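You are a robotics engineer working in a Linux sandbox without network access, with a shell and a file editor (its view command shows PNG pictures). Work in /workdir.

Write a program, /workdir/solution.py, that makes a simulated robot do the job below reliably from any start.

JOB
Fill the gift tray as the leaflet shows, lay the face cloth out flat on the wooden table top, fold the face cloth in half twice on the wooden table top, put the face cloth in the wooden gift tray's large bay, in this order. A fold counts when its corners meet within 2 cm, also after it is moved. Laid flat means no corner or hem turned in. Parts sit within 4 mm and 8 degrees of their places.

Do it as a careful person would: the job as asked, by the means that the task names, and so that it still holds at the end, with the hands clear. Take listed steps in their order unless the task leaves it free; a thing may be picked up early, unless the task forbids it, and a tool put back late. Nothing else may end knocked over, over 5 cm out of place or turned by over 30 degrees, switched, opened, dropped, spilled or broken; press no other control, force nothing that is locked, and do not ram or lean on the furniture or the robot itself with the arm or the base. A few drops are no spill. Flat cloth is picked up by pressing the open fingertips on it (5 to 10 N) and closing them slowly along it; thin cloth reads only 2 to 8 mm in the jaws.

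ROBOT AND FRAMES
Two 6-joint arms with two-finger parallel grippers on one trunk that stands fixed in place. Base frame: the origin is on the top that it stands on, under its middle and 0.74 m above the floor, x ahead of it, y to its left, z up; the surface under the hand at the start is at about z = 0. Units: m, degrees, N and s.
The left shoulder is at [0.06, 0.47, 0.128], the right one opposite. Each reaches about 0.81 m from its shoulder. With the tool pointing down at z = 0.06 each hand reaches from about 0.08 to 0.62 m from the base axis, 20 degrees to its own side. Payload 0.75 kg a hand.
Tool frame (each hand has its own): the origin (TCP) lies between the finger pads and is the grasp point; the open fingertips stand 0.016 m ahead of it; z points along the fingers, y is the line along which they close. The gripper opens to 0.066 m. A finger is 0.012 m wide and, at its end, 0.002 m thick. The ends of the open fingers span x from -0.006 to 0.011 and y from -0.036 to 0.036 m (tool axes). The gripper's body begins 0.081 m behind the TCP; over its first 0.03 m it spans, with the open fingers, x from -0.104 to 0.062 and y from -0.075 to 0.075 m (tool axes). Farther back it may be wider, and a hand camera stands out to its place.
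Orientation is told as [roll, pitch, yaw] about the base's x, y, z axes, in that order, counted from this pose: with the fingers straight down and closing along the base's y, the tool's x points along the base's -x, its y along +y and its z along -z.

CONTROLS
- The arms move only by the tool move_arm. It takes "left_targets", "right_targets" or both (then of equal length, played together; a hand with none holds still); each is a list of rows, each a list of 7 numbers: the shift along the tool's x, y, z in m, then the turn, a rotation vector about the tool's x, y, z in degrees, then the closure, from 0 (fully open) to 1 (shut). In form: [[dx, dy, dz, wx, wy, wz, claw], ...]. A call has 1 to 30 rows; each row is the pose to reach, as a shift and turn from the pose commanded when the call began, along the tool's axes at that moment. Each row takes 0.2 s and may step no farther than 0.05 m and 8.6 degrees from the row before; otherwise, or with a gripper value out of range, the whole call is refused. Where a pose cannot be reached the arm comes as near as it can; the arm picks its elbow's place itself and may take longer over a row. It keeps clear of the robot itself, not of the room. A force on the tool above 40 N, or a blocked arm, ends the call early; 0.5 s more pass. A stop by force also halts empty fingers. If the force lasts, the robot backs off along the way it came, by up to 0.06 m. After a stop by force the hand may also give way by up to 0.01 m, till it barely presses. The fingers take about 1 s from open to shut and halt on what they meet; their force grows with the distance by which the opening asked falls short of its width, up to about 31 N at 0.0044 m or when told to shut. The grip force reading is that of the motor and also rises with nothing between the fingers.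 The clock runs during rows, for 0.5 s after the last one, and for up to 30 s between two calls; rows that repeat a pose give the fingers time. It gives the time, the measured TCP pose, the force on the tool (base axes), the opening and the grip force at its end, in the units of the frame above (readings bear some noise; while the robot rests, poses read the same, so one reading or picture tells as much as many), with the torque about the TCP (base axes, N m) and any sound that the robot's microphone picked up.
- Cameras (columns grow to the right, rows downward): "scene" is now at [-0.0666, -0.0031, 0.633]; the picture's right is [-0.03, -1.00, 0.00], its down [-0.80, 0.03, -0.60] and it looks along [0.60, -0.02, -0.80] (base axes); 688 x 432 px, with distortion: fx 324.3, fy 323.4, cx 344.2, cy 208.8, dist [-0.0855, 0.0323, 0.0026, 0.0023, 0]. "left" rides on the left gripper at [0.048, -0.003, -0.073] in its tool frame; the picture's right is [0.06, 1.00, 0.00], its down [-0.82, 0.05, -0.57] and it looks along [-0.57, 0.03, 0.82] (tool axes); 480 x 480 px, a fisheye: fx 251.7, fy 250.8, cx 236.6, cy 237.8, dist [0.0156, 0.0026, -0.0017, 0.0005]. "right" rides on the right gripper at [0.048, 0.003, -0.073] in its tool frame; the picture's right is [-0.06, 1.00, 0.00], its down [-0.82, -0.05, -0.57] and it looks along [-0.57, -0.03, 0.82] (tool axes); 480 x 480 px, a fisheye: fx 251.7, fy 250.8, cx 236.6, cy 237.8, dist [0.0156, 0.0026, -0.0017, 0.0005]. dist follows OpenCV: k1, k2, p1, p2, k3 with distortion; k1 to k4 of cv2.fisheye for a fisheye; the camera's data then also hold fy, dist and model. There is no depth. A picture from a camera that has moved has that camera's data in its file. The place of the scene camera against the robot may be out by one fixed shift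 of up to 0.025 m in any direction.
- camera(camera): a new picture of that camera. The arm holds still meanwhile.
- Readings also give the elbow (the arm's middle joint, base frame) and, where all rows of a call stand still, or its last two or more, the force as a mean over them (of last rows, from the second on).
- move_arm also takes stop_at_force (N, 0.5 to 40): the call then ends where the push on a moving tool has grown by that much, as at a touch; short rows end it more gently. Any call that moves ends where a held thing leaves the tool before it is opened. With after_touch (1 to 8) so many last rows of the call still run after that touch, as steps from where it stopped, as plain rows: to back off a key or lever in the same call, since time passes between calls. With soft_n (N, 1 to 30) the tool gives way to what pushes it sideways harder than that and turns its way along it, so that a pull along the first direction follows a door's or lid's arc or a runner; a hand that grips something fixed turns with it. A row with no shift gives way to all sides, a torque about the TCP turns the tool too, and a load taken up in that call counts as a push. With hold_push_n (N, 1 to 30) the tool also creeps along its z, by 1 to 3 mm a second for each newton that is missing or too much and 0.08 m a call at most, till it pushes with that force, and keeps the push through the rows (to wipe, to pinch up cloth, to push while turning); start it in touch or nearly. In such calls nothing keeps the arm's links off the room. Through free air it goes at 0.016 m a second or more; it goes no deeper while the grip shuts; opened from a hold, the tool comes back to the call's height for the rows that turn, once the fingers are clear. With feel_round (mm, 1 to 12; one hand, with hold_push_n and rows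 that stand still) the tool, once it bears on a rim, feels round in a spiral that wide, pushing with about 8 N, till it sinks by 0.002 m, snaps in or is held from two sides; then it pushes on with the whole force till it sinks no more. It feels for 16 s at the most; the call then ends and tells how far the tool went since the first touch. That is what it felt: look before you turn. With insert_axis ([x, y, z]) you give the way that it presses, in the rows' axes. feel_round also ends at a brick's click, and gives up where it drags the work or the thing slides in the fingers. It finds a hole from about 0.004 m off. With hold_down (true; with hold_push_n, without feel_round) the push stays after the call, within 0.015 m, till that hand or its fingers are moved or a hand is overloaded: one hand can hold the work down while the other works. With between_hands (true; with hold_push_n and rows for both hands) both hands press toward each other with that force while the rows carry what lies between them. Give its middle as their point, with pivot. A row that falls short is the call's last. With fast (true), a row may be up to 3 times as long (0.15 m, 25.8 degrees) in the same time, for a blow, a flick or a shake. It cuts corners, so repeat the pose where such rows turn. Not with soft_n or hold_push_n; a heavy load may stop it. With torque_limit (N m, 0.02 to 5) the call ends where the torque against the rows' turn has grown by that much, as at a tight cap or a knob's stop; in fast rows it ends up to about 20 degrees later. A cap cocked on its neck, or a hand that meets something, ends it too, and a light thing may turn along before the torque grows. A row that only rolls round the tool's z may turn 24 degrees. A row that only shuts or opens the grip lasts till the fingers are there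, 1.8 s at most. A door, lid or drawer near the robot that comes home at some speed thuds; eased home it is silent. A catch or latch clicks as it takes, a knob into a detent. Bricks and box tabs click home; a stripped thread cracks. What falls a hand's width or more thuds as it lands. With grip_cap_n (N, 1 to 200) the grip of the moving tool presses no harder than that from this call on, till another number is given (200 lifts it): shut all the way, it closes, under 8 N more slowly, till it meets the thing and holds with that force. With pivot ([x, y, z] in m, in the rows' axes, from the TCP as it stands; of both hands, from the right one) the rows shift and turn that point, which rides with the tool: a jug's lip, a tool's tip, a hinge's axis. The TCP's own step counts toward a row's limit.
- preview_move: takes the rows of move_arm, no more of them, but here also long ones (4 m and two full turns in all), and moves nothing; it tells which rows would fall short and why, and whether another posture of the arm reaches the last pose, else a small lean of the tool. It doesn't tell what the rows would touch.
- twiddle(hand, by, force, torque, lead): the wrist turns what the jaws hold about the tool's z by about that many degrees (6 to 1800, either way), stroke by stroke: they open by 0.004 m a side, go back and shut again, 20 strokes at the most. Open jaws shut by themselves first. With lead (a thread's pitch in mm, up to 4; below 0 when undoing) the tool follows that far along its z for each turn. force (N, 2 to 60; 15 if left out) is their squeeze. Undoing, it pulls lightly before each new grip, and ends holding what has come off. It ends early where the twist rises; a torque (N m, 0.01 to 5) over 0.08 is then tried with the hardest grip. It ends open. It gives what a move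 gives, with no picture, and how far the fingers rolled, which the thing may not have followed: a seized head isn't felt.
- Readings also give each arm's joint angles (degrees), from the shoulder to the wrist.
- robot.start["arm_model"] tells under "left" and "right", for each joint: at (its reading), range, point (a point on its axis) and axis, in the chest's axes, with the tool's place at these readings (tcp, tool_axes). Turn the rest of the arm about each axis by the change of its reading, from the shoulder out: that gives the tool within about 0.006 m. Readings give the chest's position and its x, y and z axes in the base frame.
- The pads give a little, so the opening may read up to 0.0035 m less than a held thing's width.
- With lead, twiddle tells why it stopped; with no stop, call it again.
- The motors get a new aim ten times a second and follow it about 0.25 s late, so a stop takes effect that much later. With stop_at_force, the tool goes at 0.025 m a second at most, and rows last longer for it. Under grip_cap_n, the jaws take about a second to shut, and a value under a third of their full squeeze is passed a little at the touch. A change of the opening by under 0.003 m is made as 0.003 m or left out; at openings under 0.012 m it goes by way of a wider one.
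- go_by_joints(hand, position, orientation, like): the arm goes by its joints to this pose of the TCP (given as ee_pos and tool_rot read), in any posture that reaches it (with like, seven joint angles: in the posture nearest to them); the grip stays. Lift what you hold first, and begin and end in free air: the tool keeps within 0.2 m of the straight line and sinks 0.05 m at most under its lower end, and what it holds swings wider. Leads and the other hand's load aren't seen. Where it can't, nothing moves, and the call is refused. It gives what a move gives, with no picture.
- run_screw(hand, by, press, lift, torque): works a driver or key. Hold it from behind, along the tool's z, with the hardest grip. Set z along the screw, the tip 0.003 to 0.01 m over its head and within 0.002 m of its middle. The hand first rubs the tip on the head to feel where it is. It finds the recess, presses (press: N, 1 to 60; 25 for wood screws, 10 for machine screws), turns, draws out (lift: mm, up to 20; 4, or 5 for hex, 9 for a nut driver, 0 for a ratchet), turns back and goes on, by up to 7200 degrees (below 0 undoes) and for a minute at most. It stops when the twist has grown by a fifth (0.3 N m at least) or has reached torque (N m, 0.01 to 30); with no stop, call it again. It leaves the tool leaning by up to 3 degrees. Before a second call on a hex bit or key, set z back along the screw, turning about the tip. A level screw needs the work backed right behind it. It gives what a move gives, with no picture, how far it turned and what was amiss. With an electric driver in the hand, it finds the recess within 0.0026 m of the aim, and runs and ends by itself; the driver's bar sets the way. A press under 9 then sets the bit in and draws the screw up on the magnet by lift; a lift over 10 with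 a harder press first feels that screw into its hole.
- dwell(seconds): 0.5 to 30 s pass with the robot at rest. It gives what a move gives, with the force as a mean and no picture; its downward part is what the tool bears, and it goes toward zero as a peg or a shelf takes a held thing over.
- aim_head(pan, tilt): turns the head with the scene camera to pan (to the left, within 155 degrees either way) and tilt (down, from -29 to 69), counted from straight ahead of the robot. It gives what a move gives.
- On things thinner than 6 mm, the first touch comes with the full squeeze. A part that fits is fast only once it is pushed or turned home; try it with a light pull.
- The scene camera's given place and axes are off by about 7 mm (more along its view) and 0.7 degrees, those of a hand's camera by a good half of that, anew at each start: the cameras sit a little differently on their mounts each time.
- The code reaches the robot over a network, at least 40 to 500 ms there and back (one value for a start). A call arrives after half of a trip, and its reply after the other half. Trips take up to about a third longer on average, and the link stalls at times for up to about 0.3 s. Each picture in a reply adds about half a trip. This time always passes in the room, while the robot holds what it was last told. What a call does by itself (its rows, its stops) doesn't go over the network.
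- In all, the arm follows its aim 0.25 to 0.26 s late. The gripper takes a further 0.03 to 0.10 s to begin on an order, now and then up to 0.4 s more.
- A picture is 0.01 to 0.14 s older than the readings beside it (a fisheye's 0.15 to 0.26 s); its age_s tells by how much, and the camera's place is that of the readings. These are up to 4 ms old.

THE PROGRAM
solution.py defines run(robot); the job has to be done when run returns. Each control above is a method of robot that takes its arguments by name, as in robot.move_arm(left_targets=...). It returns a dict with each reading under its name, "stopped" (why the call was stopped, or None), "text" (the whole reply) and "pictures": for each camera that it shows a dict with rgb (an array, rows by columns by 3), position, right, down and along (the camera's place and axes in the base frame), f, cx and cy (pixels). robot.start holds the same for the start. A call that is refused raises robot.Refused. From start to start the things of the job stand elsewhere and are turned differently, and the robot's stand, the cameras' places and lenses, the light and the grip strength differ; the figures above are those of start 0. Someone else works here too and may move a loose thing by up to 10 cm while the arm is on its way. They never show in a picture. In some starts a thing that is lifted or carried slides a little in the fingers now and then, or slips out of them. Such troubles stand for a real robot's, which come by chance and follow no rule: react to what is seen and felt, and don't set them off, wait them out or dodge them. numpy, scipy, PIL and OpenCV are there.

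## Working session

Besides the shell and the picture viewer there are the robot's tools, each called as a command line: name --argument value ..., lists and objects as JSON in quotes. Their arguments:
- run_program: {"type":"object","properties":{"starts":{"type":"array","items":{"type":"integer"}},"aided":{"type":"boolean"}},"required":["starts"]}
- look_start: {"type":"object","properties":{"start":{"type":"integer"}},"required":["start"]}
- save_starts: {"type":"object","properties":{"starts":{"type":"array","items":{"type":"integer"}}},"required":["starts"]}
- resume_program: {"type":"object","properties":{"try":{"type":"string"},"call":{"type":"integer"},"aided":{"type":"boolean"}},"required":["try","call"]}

Start 0 reads:
time: 0.0
left_ee_pos: [0.4139, 0.4003, 0.2702]
left_tool_rot: [0.1, 0.8, 0.0]
left_force: [-0.7, 1.0, 0.3]
left_wrist_torque: [-0.04, 0.0, 0.0]
left_grip_width: 0.0659
left_finger_force: 0.1
left_joint angles: [11.1, 1.4, 0.0, 80.3, 0.1, 99.2, 11.0]
left_elbow: [0.1259, 0.457, 0.4271]
right_ee_pos: [0.395, -0.4708, 0.2024]
right_tool_rot: [-0.2, 0.9, 0.1]
right_force: [0.5, -0.6, 1.1]
right_wrist_torque: [-0.01, -0.01, 0.01]
right_grip_width: 0.0659
right_finger_force: 0.1
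right_joint angles: [-0.1, -3.8, 0.0, 99.3, -0.2, 85.4, -0.2]
right_elbow: [0.0999, -0.4701, 0.431]
chest position: [0.0, 0.0002, 0.128]
chest axes: [[1.0, 0.0, 0.0], [0.0, 1.0, 0.0], [0.0, 0.0, 1.0]]
head pan, tilt: [-1.9, 53.4]
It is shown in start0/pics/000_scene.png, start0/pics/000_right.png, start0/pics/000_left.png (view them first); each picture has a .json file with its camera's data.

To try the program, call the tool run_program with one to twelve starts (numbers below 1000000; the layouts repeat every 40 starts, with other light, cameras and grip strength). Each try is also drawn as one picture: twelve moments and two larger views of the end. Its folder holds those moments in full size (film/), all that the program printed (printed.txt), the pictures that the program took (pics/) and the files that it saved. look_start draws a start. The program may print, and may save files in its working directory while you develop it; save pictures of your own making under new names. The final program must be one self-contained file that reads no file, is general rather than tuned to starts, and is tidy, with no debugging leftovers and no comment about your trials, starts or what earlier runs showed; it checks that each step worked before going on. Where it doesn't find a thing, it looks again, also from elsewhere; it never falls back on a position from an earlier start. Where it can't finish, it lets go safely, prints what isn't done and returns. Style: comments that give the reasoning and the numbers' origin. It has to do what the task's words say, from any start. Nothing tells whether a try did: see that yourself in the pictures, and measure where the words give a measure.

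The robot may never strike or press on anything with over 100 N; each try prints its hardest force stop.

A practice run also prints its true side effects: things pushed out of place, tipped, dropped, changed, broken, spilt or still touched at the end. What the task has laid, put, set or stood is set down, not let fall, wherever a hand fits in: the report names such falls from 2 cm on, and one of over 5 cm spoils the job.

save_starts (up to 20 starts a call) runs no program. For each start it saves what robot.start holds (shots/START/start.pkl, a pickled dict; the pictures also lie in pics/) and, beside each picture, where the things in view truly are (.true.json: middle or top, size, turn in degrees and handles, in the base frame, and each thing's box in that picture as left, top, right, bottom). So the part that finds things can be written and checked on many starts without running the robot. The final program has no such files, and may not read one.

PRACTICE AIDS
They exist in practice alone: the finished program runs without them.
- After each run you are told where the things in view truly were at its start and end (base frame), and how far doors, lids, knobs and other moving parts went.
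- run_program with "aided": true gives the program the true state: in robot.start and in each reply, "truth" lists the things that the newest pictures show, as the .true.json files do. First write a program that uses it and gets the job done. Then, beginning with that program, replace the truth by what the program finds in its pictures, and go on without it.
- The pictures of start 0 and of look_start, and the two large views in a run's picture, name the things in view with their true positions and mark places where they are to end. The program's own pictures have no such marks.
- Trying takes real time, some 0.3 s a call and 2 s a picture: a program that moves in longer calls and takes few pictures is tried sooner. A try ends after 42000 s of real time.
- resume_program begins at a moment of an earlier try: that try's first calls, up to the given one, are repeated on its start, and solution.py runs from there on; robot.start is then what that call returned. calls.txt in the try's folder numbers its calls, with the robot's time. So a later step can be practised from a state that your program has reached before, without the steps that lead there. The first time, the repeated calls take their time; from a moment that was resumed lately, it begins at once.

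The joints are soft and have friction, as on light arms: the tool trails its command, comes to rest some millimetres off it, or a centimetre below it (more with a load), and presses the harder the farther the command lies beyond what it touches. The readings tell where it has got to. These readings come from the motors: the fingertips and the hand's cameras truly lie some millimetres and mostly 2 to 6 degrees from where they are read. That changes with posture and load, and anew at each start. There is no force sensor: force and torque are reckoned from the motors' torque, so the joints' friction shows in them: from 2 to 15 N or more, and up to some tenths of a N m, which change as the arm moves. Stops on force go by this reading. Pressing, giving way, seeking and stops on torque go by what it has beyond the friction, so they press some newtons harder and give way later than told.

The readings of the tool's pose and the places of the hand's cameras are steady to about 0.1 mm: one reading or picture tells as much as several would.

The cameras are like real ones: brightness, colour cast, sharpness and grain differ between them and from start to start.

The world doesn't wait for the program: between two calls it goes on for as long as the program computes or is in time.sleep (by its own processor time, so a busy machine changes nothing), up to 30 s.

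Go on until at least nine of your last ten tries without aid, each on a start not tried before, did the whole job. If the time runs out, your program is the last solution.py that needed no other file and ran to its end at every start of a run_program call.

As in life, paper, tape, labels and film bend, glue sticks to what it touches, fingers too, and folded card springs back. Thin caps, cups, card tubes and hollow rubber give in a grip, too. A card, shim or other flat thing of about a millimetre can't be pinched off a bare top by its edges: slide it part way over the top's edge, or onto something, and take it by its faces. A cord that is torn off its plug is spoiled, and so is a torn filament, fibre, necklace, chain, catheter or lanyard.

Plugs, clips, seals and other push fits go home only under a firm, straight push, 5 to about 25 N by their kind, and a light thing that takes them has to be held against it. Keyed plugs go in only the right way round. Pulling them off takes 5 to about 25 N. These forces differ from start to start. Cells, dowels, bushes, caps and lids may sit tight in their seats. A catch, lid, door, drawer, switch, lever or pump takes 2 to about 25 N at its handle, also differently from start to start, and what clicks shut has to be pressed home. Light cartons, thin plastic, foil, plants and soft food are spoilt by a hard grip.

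```bash
cd /workdir; ls -laR . | head -50; cat start0/pics/*.json; nproc; free -g; python3 -c "import cv2, numpy, scipy; print(cv2.__version__, numpy.__version__, scipy.__version__)"
```

```text
.:
total 16
drwxr-xr-x  4 agent agent 4096 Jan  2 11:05 .
drwxr-xr-x 22 root  root  4096 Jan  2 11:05 ..
drwxr-xr-x  2 agent agent 4096 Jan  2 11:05 pics
drwxr-xr-x  3 agent agent 4096 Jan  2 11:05 start0

./pics:
total 8
drwxr-xr-x 2 agent agent 4096 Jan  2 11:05 .
drwxr-xr-x 4 agent agent 4096 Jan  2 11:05 ..

./start0:
total 12
drwxr-xr-x 3 agent agent 4096 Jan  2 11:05 .
drwxr-xr-x 4 agent agent 4096 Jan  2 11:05 ..
drwxr-xr-x 2 agent agent 4096 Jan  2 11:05 pics

./start0/pics:
total 960
drwxr-xr-x 2 agent agent   4096 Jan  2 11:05 .
drwxr-xr-x 3 agent agent   4096 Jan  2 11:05 ..
-rw-r--r-- 1 agent agent    273 Jan  1  1970 000_left.json
-rw-r--r-- 1 agent agent 315629 Jan  1  1970 000_left.png
-rw-r--r-- 1 agent agent    274 Jan  1  1970 000_right.json
-rw-r--r-- 1 agent agent 244498 Jan  1  1970 000_right.png
-rw-r--r-- 1 agent agent    278 Jan  1  1970 000_scene.json
-rw-r--r-- 1 agent agent 394667 Jan  1  1970 000_scene.png
{"position": [0.3669, 0.3964, 0.3435], "right": [-0.0601, 0.9982, 0.0036], "down": [0.825, 0.0477, 0.5631], "along": [0.5619, 0.0368, -0.8263], "f": 251.7, "cx": 236.6, "cy": 237.8, "fy": 250.8, "dist": [0.0156, 0.0026, -0.0017, 0.0005], "model": "fisheye", "age_s": 0.228}{"position": [0.3483, -0.4682, 0.2762], "right": [0.0564, 0.9984, -0.0032], "down": [0.8266, -0.0449, 0.561], "along": [0.56, -0.0343, -0.8278], "f": 251.7, "cx": 236.6, "cy": 237.8, "fy": 250.8, "dist": [0.0156, 0.0026, -0.0017, 0.0005], "model": "fisheye", "age_s": 0.203}{"position": [-0.0666, -0.0031, 0.633], "right": [-0.0329, -0.9995, 0.0], "down": [-0.8029, 0.0264, -0.5956],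 "along": [0.5952, -0.0196, -0.8033], "f": 324.3, "cx": 344.2, "cy": 208.8, "fy": 323.4, "dist": [-0.0855, 0.0323, 0.0026, 0.0023, 0], "model": "radial", "age_s": 0.107}2
               total        used        free      shared  buff/cache   available
Mem:               3           0           3           0           0           3
Swap:              0           0           0
4.12.0 2.3.5 1.16.1
```

View /workdir/start0/pics/000_scene.png

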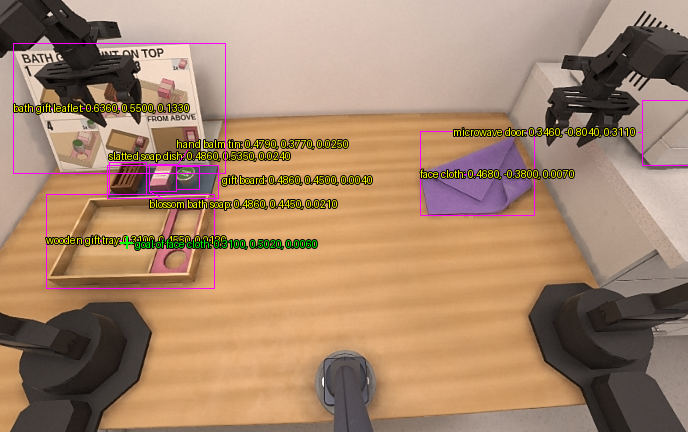

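View /workdir/start0/pics/000_right.png

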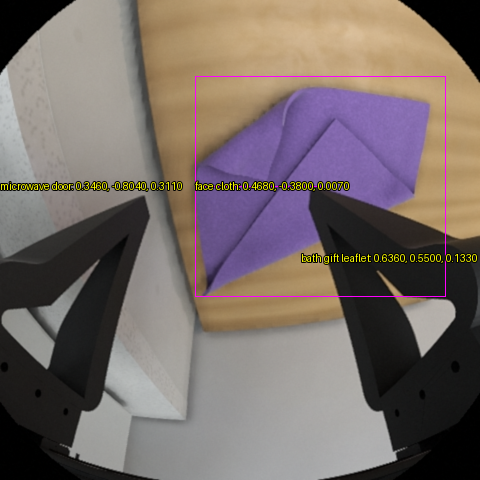

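View /workdir/start0/pics/000_left.png

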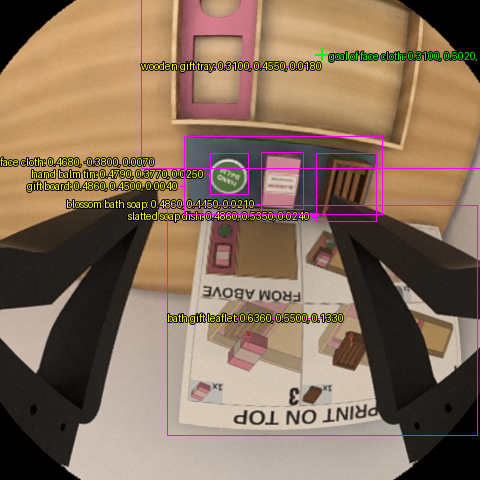

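save_starts --starts '[0,1,2,3,4,5,6,7,8,9,10,11,12,13,14,15,16,17,18,19]'

```text
shots/0: start.pkl, pics/000_scene.true.json, pics/000_right.true.json, pics/000_left.true.json
shots/1: start.pkl, pics/000_scene.true.json, pics/000_right.true.json, pics/000_left.true.json
shots/2: start.pkl, pics/000_scene.true.json, pics/000_right.true.json, pics/000_left.true.json
shots/3: start.pkl, pics/000_scene.true.json, pics/000_right.true.json, pics/000_left.true.json
shots/4: start.pkl, pics/000_scene.true.json, pics/000_right.true.json, pics/000_left.true.json
shots/5: start.pkl, pics/000_scene.true.json, pics/000_right.true.json, pics/000_left.true.json
shots/6: start.pkl, pics/000_scene.true.json, pics/000_right.true.json, pics/000_left.true.json
shots/7: start.pkl, pics/000_scene.true.json, pics/000_right.true.json, pics/000_left.true.json
shots/8: start.pkl, pics/000_scene.true.json, pics/000_right.true.json, pics/000_left.true.json
shots/9: start.pkl, pics/000_scene.true.json, pics/000_right.true.json, pics/000_left.true.json
shots/10: start.pkl, pics/000_scene.true.json, pics/000_right.true.json, pics/000_left.true.json
shots/11: start.pkl, pics/000_scene.true.json, pics/000_right.true.json, pics/000_left.true.json
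shots/12: start.pkl, pics/000_scene.true.json, pics/000_right.true.json, pics/000_left.true.json
shots/13: start.pkl, pics/000_scene.true.json, pics/000_right.true.json, pics/000_left.true.json
shots/14: start.pkl, pics/000_scene.true.json, pics/000_right.true.json, pics/000_left.true.json
shots/15: start.pkl, pics/000_scene.true.json, pics/000_right.true.json, pics/000_left.true.json
shots/16: start.pkl, pics/000_scene.true.json, pics/000_right.true.json, pics/000_left.true.json
shots/17: start.pkl, pics/000_scene.true.json, pics/000_right.true.json, pics/000_left.true.json
shots/18: start.pkl, pics/000_scene.true.json, pics/000_right.true.json, pics/000_left.true.json
shots/19: start.pkl, pics/000_scene.true.json, pics/000_right.true.json, pics/000_left.true.json
```

look_start --start 1

```text
time: 0.0
left_ee_pos: [0.3651, 0.3698, 0.2634]
left_tool_rot: [0.4, 0.8, -0.1]
left_force: [0.0, -0.8, -0.7]
left_wrist_torque: [-0.02, -0.05, 0.01]
left_grip_width: 0.0661
left_finger_force: 0.0
left_joint angles: [18.3, -6.3, 0.0, 90.5, -0.1, 96.8, 18.1]
left_elbow: [0.085, 0.462, 0.4329]
right_ee_pos: [0.2878, -0.0134, 0.2126]
right_tool_rot: [-0.9, 0.5, 0.3]
right_force: [0.2, -0.1, 0.0]
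right_wrist_torque: [-0.01, -0.03, 0.0]
right_grip_width: 0.0661
right_finger_force: 0.1
right_joint angles: [63.4, 35.7, 0.0, 39.7, 0.1, 105.6, 63.2]
right_elbow: [0.1598, -0.2699, 0.3371]
chest position: [0.0, 0.0, 0.128]
chest axes: [[1.0, 0.0, 0.0], [0.0, 1.0, 0.0], [0.0, 0.0, 1.0]]
head pan, tilt: [-3.0, 53.3]
pictures: runs/002_start1/pics/000_scene.png, runs/002_start1/pics/000_right.png, runs/002_start1/pics/000_left.png
```

save_starts --starts '[20,21,22,23,24,25,26,27,28,29,30,31,32,33,34,35,36,37,38,39]'

```text
shots/20: start.pkl, pics/000_scene.true.json, pics/000_right.true.json, pics/000_left.true.json
shots/21: start.pkl, pics/000_scene.true.json, pics/000_right.true.json, pics/000_left.true.json
shots/22: start.pkl, pics/000_scene.true.json, pics/000_right.true.json, pics/000_left.true.json
shots/23: start.pkl, pics/000_scene.true.json, pics/000_right.true.json, pics/000_left.true.json
shots/24: start.pkl, pics/000_scene.true.json, pics/000_right.true.json, pics/000_left.true.json
shots/25: start.pkl, pics/000_scene.true.json, pics/000_right.true.json, pics/000_left.true.json
shots/26: start.pkl, pics/000_scene.true.json, pics/000_right.true.json, pics/000_left.true.json
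shots/27: start.pkl, pics/000_scene.true.json, pics/000_right.true.json, pics/000_left.true.json
shots/28: start.pkl, pics/000_scene.true.json, pics/000_right.true.json, pics/000_left.true.json
shots/29: start.pkl, pics/000_scene.true.json, pics/000_right.true.json, pics/000_left.true.json
shots/30: start.pkl, pics/000_scene.true.json, pics/000_right.true.json, pics/000_left.true.json
shots/31: start.pkl, pics/000_scene.true.json, pics/000_right.true.json, pics/000_left.true.json
shots/32: start.pkl, pics/000_scene.true.json, pics/000_right.true.json, pics/000_left.true.json
shots/33: start.pkl, pics/000_scene.true.json, pics/000_right.true.json, pics/000_left.true.json
shots/34: start.pkl, pics/000_scene.true.json, pics/000_right.true.json, pics/000_left.true.json
shots/35: start.pkl, pics/000_scene.true.json, pics/000_right.true.json, pics/000_left.true.json
shots/36: start.pkl, pics/000_scene.true.json, pics/000_right.true.json, pics/000_left.true.json
shots/37: start.pkl, pics/000_scene.true.json, pics/000_right.true.json, pics/000_left.true.json
shots/38: start.pkl, pics/000_scene.true.json, pics/000_right.true.json, pics/000_left.true.json
shots/39: start.pkl, pics/000_scene.true.json, pics/000_right.true.json, pics/000_left.true.json
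```

```bash
cd /workdir; ls -R shots/0; cat shots/0/pics/000_scene.true.json; echo; python3 -c "
import pickle
d=pickle.load(open('shots/0/start.pkl','rb'))
for k,v in d.items():
    if k=='pictures':
        for kk,vv in v.items(): print(kk,{a:(b if a!='rgb' else b.shape) for a,b in vv.items()})
    else: print(k,repr(v))
"
```

```text
shots/0:
pics
start.pkl

shots/0/pics:
000_left.json
000_left.png
000_left.true.json
000_right.json
000_right.png
000_right.true.json
000_scene.json
000_scene.png
000_scene.true.json
{"time_s": 0.0, "things": [{"name": "wooden gift tray", "centre": [0.31, 0.455, 0.018], "size": [0.3, 0.21, 0.036], "yaw": -90.0, "tilt": 0, "foot_top_z": [0.0, 0.036], "box": [46, 194, 214, 288]}, {"name": "slatted soap dish", "centre": [0.486, 0.535, 0.024], "size": [0.056, 0.086, 0.032], "yaw": -90.0, "tilt": 0, "foot_top_z": [0.008, 0.04], "box": [109, 162, 146, 194]}, {"name": "blossom bath soap", "centre": [0.486, 0.445, 0.021], "size": [0.043, 0.071, 0.026], "yaw": -90.0, "tilt": 0, "foot_top_z": [0.008, 0.034], "box": [149, 164, 176, 191]}, {"name": "hand balm tin", "centre": [0.479, 0.377, 0.025], "size": [0.047, 0.047, 0.034], "yaw": -112.0, "tilt": 0, "foot_top_z": [0.008, 0.042], "box": [176, 166, 199, 189]}, {"name": "face cloth", "centre": [0.468, -0.38, 0.007], "corners": [[0.471, -0.22, 0.007], [0.354, -0.215, 0.003], [0.44, -0.509, 0.007], [0.617, -0.527, 0.024]], "top_z": 0.026, "own_corners": [[0.454, -0.43, 0.008], [0.617, -0.527, 0.024], [0.384, -0.352, 0.008], [0.354, -0.215, 0.003]], "lies_open": 0.63, "box": [420, 131, 534, 215]}, {"name": "wooden table top", "top": [0.346, 0.12, 0.0], "size": [1.32, 0.78], "yaw": -90.0}, {"name": "wooden gift tray's large bay", "top": [0.31, 0.502, 0.006], "size": [0.192, 0.196], "yaw": -90.0}, {"name":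 "gift board", "centre": [0.486, 0.45, 0.004], "size": [0.27, 0.1, 0.008], "yaw": -90.0, "tilt": 0, "foot_top_z": [0.0, 0.008], "box": [107, 165, 218, 198]}, {"name": "bath gift leaflet", "centre": [0.636, 0.55, 0.133], "size": [0.42, 0.193, 0.265], "yaw": -90.0, "tilt": 0, "foot_top_z": [0.0, 0.265], "box": [13, 43, 225, 173]}, {"name": "microwave door", "centre": [0.346, -0.804, 0.311], "handles": [[0.294, -0.949, 0.311]], "moves": "turns", "axis": [0.0, 0.0, -1.0], "pivot": [0.332, -0.632, 0.305], "now": 0.0, "shut_open": [0.0, 100.0], "box": [642, 100, 702, 165]}]}
stopped None
text 'time: 0.0\nleft_ee_pos: [0.4139, 0.4003, 0.2702]\nleft_tool_rot: [0.1, 0.8, 0.0]\nleft_force: [-0.7, 1.0, 0.3]\nleft_wrist_torque: [-0.04, 0.0, 0.0]\nleft_grip_width: 0.0659\nleft_finger_force: 0.1\nleft_joint angles: [11.1, 1.4, 0.0, 80.3, 0.1, 99.2, 11.0]\nleft_elbow: [0.1259, 0.457, 0.4271]\nright_ee_pos: [0.395, -0.4708, 0.2024]\nright_tool_rot: [-0.2, 0.9, 0.1]\nright_force: [0.5, -0.6, 1.1]\nright_wrist_torque: [-0.01, -0.01, 0.01]\nright_grip_width: 0.0659\nright_finger_force: 0.1\nright_joint angles: [-0.1, -3.8, 0.0, 99.3, -0.2, 85.4, -0.2]\nright_elbow: [0.0999, -0.4701, 0.431]\nchest position: [0.0, 0.0002, 0.128]\nchest axes: [[1.0, 0.0, 0.0], [0.0, 1.0, 0.0], [0.0, 0.0, 1.0]]\nhead pan, tilt: [-1.9, 53.4]'
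time 0.0
left_ee_pos [0.4139, 0.4003, 0.2702]
left_tool_rot [0.1, 0.8, 0.0]
left_force [-0.7, 1.0, 0.3]
left_wrist_torque [-0.04, 0.0, 0.0]
left_grip_width 0.0659
left_finger_force 0.1
left_joint angles [11.1, 1.4, 0.0, 80.3, 0.1, 99.2, 11.0]
left_elbow [0.1259, 0.457, 0.4271]
right_ee_pos [0.395, -0.4708, 0.2024]
right_tool_rot [-0.2, 0.9, 0.1]
right_force [0.5, -0.6, 1.1]
right_wrist_torque [-0.01, -0.01, 0.01]
right_grip_width 0.0659
right_finger_force 0.1
right_joint angles [-0.1, -3.8, 0.0, 99.3, -0.2, 85.4, -0.2]
right_elbow [0.0999, -0.4701, 0.431]
chest position [0.0, 0.0002, 0.128]
chest axes [[1.0, 0.0, 0.0], [0.0, 1.0, 0.0], [0.0, 0.0, 1.0]]
head pan, tilt [-1.9, 53.4]
scene {'position': array([-0.0666, -0.0031,  0.633 ]), 'right': array([-0.0329, -0.9995,  0.    ]), 'down': array([-0.8029,  0.0264, -0.5956]), 'along': array([ 0.5952, -0.0196, -0.8033]), 'f': 324.3, 'cx': 344.2, 'cy': 208.8, 'fy': 323.4, 'dist': array([-0.0855,  0.0323,  0.0026,  0.0023,  0.    ]), 'model': 'radial', 'age_s': 0.107, 'rgb': (432, 688, 3)}
right {'position': array([ 0.3483, -0.4682,  0.2762]), 'right': array([ 0.0564,  0.9984, -0.0032]), 'down': array([ 0.8266, -0.0449,  0.561 ]), 'along': array([ 0.56  , -0.0343, -0.8278]), 'f': 251.7, 'cx': 236.6, 'cy': 237.8, 'fy': 250.8, 'dist': array([ 0.0156,  0.0026, -0.0017,  0.0005]), 'model': 'fisheye', 'age_s': 0.203, 'rgb': (480, 480, 3)}
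left {'position': array([0.3669, 0.3964, 0.3435]), 'right': array([-0.0601,  0.9982,  0.0036]), 'down': array([0.825 , 0.0477, 0.5631]), 'along': array([ 0.5619,  0.0368, -0.8263]), 'f': 251.7, 'cx': 236.6, 'cy': 237.8, 'fy': 250.8, 'dist': array([ 0.0156,  0.0026, -0.0017,  0.0005]), 'model': 'fisheye', 'age_s': 0.228, 'rgb': (480, 480, 3)}
arm_model {'left': {'at': [11.1, 1.38, 0.0, 80.31, 0.09, 99.16, 11.05], 'range': [[-175.0, 175.0], [-104.0, 70.0], [0.0, 0.0], [2.0, 178.0], [-175.0, 175.0], [-105.0, 126.0], [-175.0, 175.0]], 'point': [[0.06, 0.47, -0.048], [0.06, 0.47, 0.0], [0.06, 0.47, 0.0], [0.1255, 0.4572, 0.2985], [0.3197, 0.4191, 0.3274], [0.4168, 0.4, 0.3419], [0.4153, 0.4002, 0.2371]], 'axis': [[0.0, 0.0, -1.0], [0.1925, 0.9813, 0.0], [0.0, 0.0, 0.0], [0.1925, 0.9813, 0.0], [-0.971, 0.1904, -0.1445], [0.1927, 0.9813, -0.0015], [0.0149, -0.0014, 0.9999]], 'slides': [False, False, False, False, False, False, False], 'tcp': [0.4139, 0.4003, 0.1421], 'tool_axes': [[-0.9999, 0.0003, 0.0141], [0.0003, 1.0, 0.0014], [-0.0141, 0.0014, -0.9999]]}, 'right': {'at': [-0.05, -3.77, 0.0, 99.33, -0.16, 85.43, -0.23], 'range': [[-175.0, 175.0], [-104.0, 70.0], [0.0, 0.0], [2.0, 178.0], [-175.0, 175.0], [-105.0, 126.0], [-175.0, 175.0]], 'point': [[0.06, -0.47, -0.048], [0.06, -0.47, 0.0], [0.06, -0.47, 0.0], [0.0997, -0.47, 0.3033], [0.2987, -0.4702, 0.2839], [0.3983, -0.4703, 0.2743], [0.3965, -0.4706, 0.1695]], 'axis': [[0.0, 0.0, 1.0], [0.0009, 1.0, 0.0], [0.0, 0.0, 0.0], [0.0009, 1.0, 0.0], [0.9953, -0.0009, -0.0968], [0.0006, 1.0, -0.0029], [-0.0172, -0.0028, -0.9998]], 'slides': [False, False, False, False, False, False, False], 'tcp': [0.3949, -0.4709, 0.0745], 'tool_axes': [[-0.9999, -0.0025, 0.0164], [-0.0026, 1.0, -0.0028], [-0.0164, -0.0028, -0.9999]]}}
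```

```bash
cd /workdir; mkdir -p tmp; cat > tmp/sheet.py <<'E'
import pickle,cv2,numpy as np,sys
for k in range(4):
    ims=[]
    for s in range(k*10,k*10+10):
        d=pickle.load(open(f'shots/{s}/start.pkl','rb'))
        im=d['pictures']['scene']['rgb'][:,:,::-1].copy()
        cv2.putText(im,str(s),(300,30),0,1,(0,0,255),2)
        ims.append(im[:340])
    ims+= [np.zeros_like(ims[0])]*2
    cv2.imwrite(f'tmp/sheet{k}.png',np.vstack([np.hstack(ims[i*3:i*3+3]) for i in range(4)]))
E
python3 tmp/sheet.py
python3 - <<'E'
import json
for s in range(40):
    T={}
    for c in ['scene','left','right']:
        for t in json.load(open(f'/workdir/shots/{s}/pics/000_{c}.true.json'))['things']: T[t['name']]=t
    print('---',s)
    for n,t in T.items():
        if 'cloth' in n: print('  ',n,t['centre'],t['own_corners'],t['top_z'],t['lies_open'])
        elif s<8: print('  ',n,t.get('centre',t.get('top')),t.get('size'),t.get('yaw'))
E
```

```text
--- 0
   wooden gift tray [0.31, 0.455, 0.018] [0.3, 0.21, 0.036] -90.0
   slatted soap dish [0.486, 0.535, 0.024] [0.056, 0.086, 0.032] -90.0
   blossom bath soap [0.486, 0.445, 0.021] [0.043, 0.071, 0.026] -90.0
   hand balm tin [0.479, 0.377, 0.025] [0.047, 0.047, 0.034] -112.0
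   face cloth [0.468, -0.38, 0.007] [[0.454, -0.43, 0.008], [0.617, -0.527, 0.024], [0.384, -0.352, 0.008], [0.354, -0.215, 0.003]] 0.026 0.63
   wooden table top [0.346, 0.12, 0.0] [1.32, 0.78] -90.0
   wooden gift tray's large bay [0.31, 0.502, 0.006] [0.192, 0.196] -90.0
   gift board [0.486, 0.45, 0.004] [0.27, 0.1, 0.008] -90.0
   bath gift leaflet [0.636, 0.55, 0.133] [0.42, 0.193, 0.265] -90.0
   microwave door [0.346, -0.804, 0.311] None None
--- 1
   wooden gift tray [0.316, 0.44, 0.018] [0.3, 0.21, 0.036] -90.0
   slatted soap dish [0.486, 0.535, 0.024] [0.056, 0.086, 0.032] -90.0
   blossom bath soap [0.5, 0.456, 0.021] [0.043, 0.071, 0.026] 0.0
   hand balm tin [0.52, 0.246, 0.017] [0.047, 0.047, 0.034] -67.0
   face cloth [0.419, -0.371, 0.007] [[0.399, -0.419, 0.008], [0.55, -0.534, 0.024], [0.338, -0.333, 0.008], [0.325, -0.194, 0.003]] 0.026 0.62
   wooden table top [0.346, 0.12, 0.0] [1.32, 0.78] -90.0
   wooden gift tray's large bay [0.316, 0.487, 0.006] [0.192, 0.196] -90.0
   gift board [0.486, 0.45, 0.004] [0.27, 0.1, 0.008] -90.0
   bath gift leaflet [0.636, 0.55, 0.133] [0.42, 0.193, 0.265] -90.0
--- 2
   wooden gift tray [0.316, 0.34, 0.018] [0.3, 0.21, 0.036] -90.0
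   slatted soap dish [0.486, 0.435, 0.024] [0.056, 0.086, 0.032] -90.0
   blossom bath soap [0.486, 0.345, 0.021] [0.043, 0.071, 0.026] -90.0
   hand balm tin [0.365, 0.549, 0.017] [0.047, 0.047, 0.034] -16.0
   face cloth [0.472, -0.449, 0.007] [[0.483, -0.5, 0.008], [0.672, -0.513, 0.024], [0.385, -0.462, 0.008], [0.296, -0.353, 0.003]] 0.026 0.62
   wooden table top [0.346, 0.02, 0.0] [1.32, 0.78] -90.0
   wooden gift tray's large bay [0.316, 0.387, 0.006] [0.192, 0.196] -90.0
   gift board [0.486, 0.35, 0.004] [0.27, 0.1, 0.008] -90.0
--- 3
   wooden gift tray [0.316, 0.44, 0.018] [0.3, 0.21, 0.036] -90.0
   slatted soap dish [0.485, 0.568, 0.024] [0.056, 0.086, 0.032] -19.0
   blossom bath soap [0.486, 0.445, 0.021] [0.043, 0.071, 0.026] -90.0
   hand balm tin [0.486, 0.36, 0.025] [0.047, 0.047, 0.034] -90.0
   face cloth [0.404, -0.328, 0.007] [[0.391, -0.378, 0.008], [0.556, -0.472, 0.024], [0.319, -0.301, 0.008], [0.287, -0.164, 0.003]] 0.026 0.62
   wooden table top [0.346, 0.12, 0.0] [1.32, 0.78] -90.0
   wooden gift tray's large bay [0.316, 0.487, 0.006] [0.192, 0.196] -90.0
   gift board [0.486, 0.45, 0.004] [0.27, 0.1, 0.008] -90.0
--- 4
   wooden gift tray [0.316, 0.44, 0.018] [0.3, 0.21, 0.036] -90.0
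   slatted soap dish [0.486, 0.535, 0.024] [0.056, 0.086, 0.032] -90.0
   blossom bath soap [0.486, 0.445, 0.021] [0.043, 0.071, 0.026] -90.0
   hand balm tin [0.513, 0.206, 0.017] [0.047, 0.047, 0.034] 143.0
   face cloth [0.466, -0.383, 0.007] [[0.457, -0.434, 0.008], [0.628, -0.515, 0.024], [0.38, -0.362, 0.008], [0.337, -0.228, 0.003]] 0.026 0.62
   wooden table top [0.346, 0.12, 0.0] [1.32, 0.78] -90.0
   wooden gift tray's large bay [0.316, 0.487, 0.006] [0.192, 0.196] -90.0
--- 5
   wooden gift tray [0.316, 0.44, 0.018] [0.3, 0.21, 0.036] -90.0
   slatted soap dish [0.486, 0.535, 0.024] [0.056, 0.086, 0.032] -90.0
   blossom bath soap [0.486, 0.445, 0.021] [0.043, 0.071, 0.026] -90.0
   hand balm tin [0.468, 0.321, 0.025] [0.047, 0.047, 0.034] -104.0
   face cloth [0.432, -0.371, 0.007] [[0.433, -0.423, 0.008], [0.616, -0.472, 0.024], [0.344, -0.367, 0.008], [0.277, -0.244, 0.003]] 0.026 0.62
   wooden table top [0.346, 0.12, 0.0] [1.32, 0.78] -90.0
   wooden gift tray's large bay [0.316, 0.487, 0.006] [0.192, 0.196] -90.0
   gift board [0.486, 0.45, 0.004] [0.27, 0.1, 0.008] -90.0
   microwave door [0.346, -0.804, 0.311] None None
   bath gift leaflet [0.648, 0.547, 0.133] [0.42, 0.193, 0.265] -89.0
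   top left sink unit drawer [0.375, -0.891, 0.047] None None
--- 6
   wooden gift tray [0.316, 0.44, 0.018] [0.3, 0.21, 0.036] -90.0
   slatted soap dish [0.474, 0.566, 0.02] [0.056, 0.086, 0.032] -170.0
   blossom bath soap [0.486, 0.445, 0.021] [0.043, 0.071, 0.026] -90.0
   hand balm tin [0.499, 0.38, 0.025] [0.047, 0.047, 0.034] 95.0
   face cloth [0.404, -0.35, 0.007] [[0.391, -0.401, 0.008], [0.554, -0.497, 0.024], [0.32, -0.323, 0.008], [0.289, -0.185, 0.003]] 0.026 0.61
   wooden table top [0.346, 0.12, 0.0] [1.32, 0.78] -90.0
   wooden gift tray's large bay [0.316, 0.487, 0.006] [0.192, 0.196] -90.0
   gift board [0.486, 0.45, 0.004] [0.27, 0.1, 0.008] -90.0
   bath gift leaflet [0.636, 0.55, 0.133] [0.42, 0.193, 0.265] -90.0
--- 7
   wooden gift tray [0.313, 0.457, 0.018] [0.3, 0.21, 0.036] -90.0
   slatted soap dish [0.486, 0.535, 0.024] [0.056, 0.086, 0.032] -90.0
   blossom bath soap [0.486, 0.445, 0.021] [0.043, 0.071, 0.026] -90.0
   hand balm tin [0.485, 0.304, 0.022] [0.047, 0.047, 0.034] 140.0
   face cloth [0.493, -0.362, 0.007] [[0.492, -0.414, 0.008], [0.672, -0.471, 0.024], [0.405, -0.354, 0.008], [0.345, -0.227, 0.003]] 0.026 0.62
   wooden table top [0.346, 0.12, 0.0] [1.32, 0.78] -90.0
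   wooden gift tray's large bay [0.313, 0.504, 0.006] [0.192, 0.196] -90.0
   gift board [0.486, 0.45, 0.004] [0.27, 0.1, 0.008] -90.0
   bath gift leaflet [0.64, 0.553, 0.133] [0.42, 0.193, 0.265] -91.0
--- 8
   face cloth [0.39, -0.416, 0.007] [[0.381, -0.468, 0.008], [0.551, -0.55, 0.024], [0.304, -0.395, 0.008], [0.262, -0.261, 0.003]] 0.026 0.62
--- 9
   face cloth [0.375, -0.344, 0.007] [[0.348, -0.389, 0.008], [0.478, -0.527, 0.024], [0.301, -0.294, 0.008], [0.31, -0.154, 0.003]] 0.026 0.62
--- 10
   face cloth [0.413, -0.368, 0.007] [[0.394, -0.416, 0.008], [0.544, -0.531, 0.024], [0.332, -0.331, 0.008], [0.318, -0.191, 0.003]] 0.026 0.62
--- 11
   face cloth [0.463, -0.336, 0.007] [[0.469, -0.388, 0.008], [0.656, -0.419, 0.024], [0.374, -0.341, 0.008], [0.297, -0.224, 0.003]] 0.026 0.62
--- 12
   face cloth [0.471, -0.358, 0.007] [[0.455, -0.408, 0.008], [0.614, -0.511, 0.024], [0.387, -0.327, 0.008], [0.363, -0.189, 0.003]] 0.026 0.62
--- 13
   face cloth [0.367, -0.361, 0.007] [[0.35, -0.41, 0.008], [0.504, -0.519, 0.024], [0.285, -0.326, 0.008], [0.266, -0.187, 0.003]] 0.026 0.62
--- 14
   face cloth [0.401, -0.354, 0.007] [[0.41, -0.405, 0.008], [0.598, -0.423, 0.024], [0.312, -0.364, 0.008], [0.227, -0.253, 0.003]] 0.026 0.62
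--- 15
   face cloth [0.49, -0.331, 0.007] [[0.474, -0.381, 0.008], [0.634, -0.483, 0.024], [0.406, -0.3, 0.008], [0.381, -0.162, 0.003]] 0.026 0.62
--- 16
   face cloth [0.385, -0.354, 0.007] [[0.389, -0.405, 0.008], [0.574, -0.442, 0.024], [0.296, -0.355, 0.008], [0.222, -0.236, 0.003]] 0.026 0.62
--- 17
   face cloth [0.391, -0.387, 0.007] [[0.381, -0.438, 0.008], [0.549, -0.524, 0.024], [0.305, -0.365, 0.008], [0.266, -0.23, 0.003]] 0.026 0.62
--- 18
   face cloth [0.488, -0.343, 0.007] [[0.474, -0.393, 0.008], [0.636, -0.491, 0.024], [0.404, -0.315, 0.008], [0.374, -0.177, 0.003]] 0.026 0.62
--- 19
   face cloth [0.455, -0.367, 0.007] [[0.45, -0.419, 0.008], [0.626, -0.489, 0.024], [0.368, -0.353, 0.008], [0.316, -0.222, 0.003]] 0.026 0.61
--- 20
   face cloth [0.452, -0.368, 0.007] [[0.453, -0.42, 0.008], [0.637, -0.467, 0.024], [0.363, -0.366, 0.008], [0.295, -0.243, 0.003]] 0.026 0.62
--- 21
   face cloth [0.463, -0.382, 0.007] [[0.467, -0.433, 0.008], [0.652, -0.47, 0.024], [0.374, -0.383, 0.008], [0.3, -0.264, 0.003]] 0.026 0.62
--- 22
   face cloth [0.453, -0.351, 0.007] [[0.456, -0.403, 0.008], [0.641, -0.443, 0.024], [0.364, -0.351, 0.008], [0.292, -0.231, 0.003]] 0.026 0.62
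--- 23
   face cloth [0.362, -0.399, 0.007] [[0.351, -0.45, 0.008], [0.517, -0.54, 0.024], [0.277, -0.374, 0.008], [0.242, -0.238, 0.003]] 0.026 0.61
--- 24
   face cloth [0.459, -0.385, 0.007] [[0.447, -0.435, 0.008], [0.611, -0.529, 0.024], [0.374, -0.358, 0.008], [0.342, -0.222, 0.003]] 0.026 0.62
--- 25
   face cloth [0.46, -0.435, 0.007] [[0.451, -0.487, 0.008], [0.621, -0.57, 0.024], [0.374, -0.414, 0.008], [0.333, -0.28, 0.003]] 0.026 0.62
--- 26
   face cloth [0.471, -0.47, 0.007] [[0.464, -0.521, 0.008], [0.639, -0.595, 0.024], [0.384, -0.453, 0.008], [0.335, -0.322, 0.003]] 0.026 0.62
--- 27
   face cloth [0.496, -0.347, 0.007] [[0.489, -0.398, 0.008], [0.663, -0.473, 0.024], [0.409, -0.33, 0.008], [0.361, -0.198, 0.003]] 0.026 0.62
--- 28
   face cloth [0.427, -0.33, 0.007] [[0.411, -0.379, 0.008], [0.569, -0.484, 0.024], [0.345, -0.298, 0.008], [0.321, -0.159, 0.003]] 0.026 0.62
--- 29
   face cloth [0.423, -0.361, 0.007] [[0.422, -0.413, 0.008], [0.603, -0.468, 0.024], [0.334, -0.355, 0.008], [0.272, -0.229, 0.003]] 0.026 0.62
--- 30
   face cloth [0.398, -0.354, 0.007] [[0.372, -0.4, 0.008], [0.506, -0.533, 0.024], [0.323, -0.306, 0.008], [0.328, -0.166, 0.003]] 0.026 0.62
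--- 31
   face cloth [0.471, -0.375, 0.007] [[0.458, -0.426, 0.008], [0.622, -0.521, 0.024], [0.387, -0.348, 0.008], [0.355, -0.211, 0.003]] 0.026 0.62
--- 32
   face cloth [0.407, -0.337, 0.007] [[0.389, -0.385, 0.008], [0.541, -0.497, 0.024], [0.326, -0.3, 0.008], [0.309, -0.161, 0.003]] 0.026 0.62
--- 33
   face cloth [0.409, -0.477, 0.007] [[0.414, -0.529, 0.008], [0.6, -0.563, 0.024], [0.32, -0.48, 0.008], [0.244, -0.362, 0.003]] 0.026 0.62
--- 34
   face cloth [0.389, -0.367, 0.007] [[0.374, -0.417, 0.008], [0.534, -0.518, 0.024], [0.305, -0.337, 0.008], [0.279, -0.199, 0.003]] 0.026 0.62
--- 35
   face cloth [0.414, -0.384, 0.007] [[0.399, -0.434, 0.008], [0.559, -0.535, 0.024], [0.33, -0.354, 0.008], [0.304, -0.216, 0.003]] 0.026 0.62
--- 36
   face cloth [0.444, -0.357, 0.007] [[0.415, -0.4, 0.008], [0.537, -0.544, 0.024], [0.374, -0.302, 0.008], [0.391, -0.163, 0.003]] 0.026 0.62
--- 37
   face cloth [0.419, -0.39, 0.007] [[0.413, -0.442, 0.008], [0.589, -0.513, 0.024], [0.332, -0.375, 0.008], [0.281, -0.244, 0.003]] 0.026 0.62
--- 38
   face cloth [0.479, -0.377, 0.007] [[0.459, -0.425, 0.008], [0.608, -0.541, 0.024], [0.399, -0.338, 0.008], [0.386, -0.198, 0.003]] 0.026 0.62
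--- 39
   face cloth [0.373, -0.393, 0.007] [[0.369, -0.445, 0.008], [0.546, -0.51, 0.024], [0.285, -0.381, 0.008], [0.23, -0.252, 0.003]] 0.026 0.61
```

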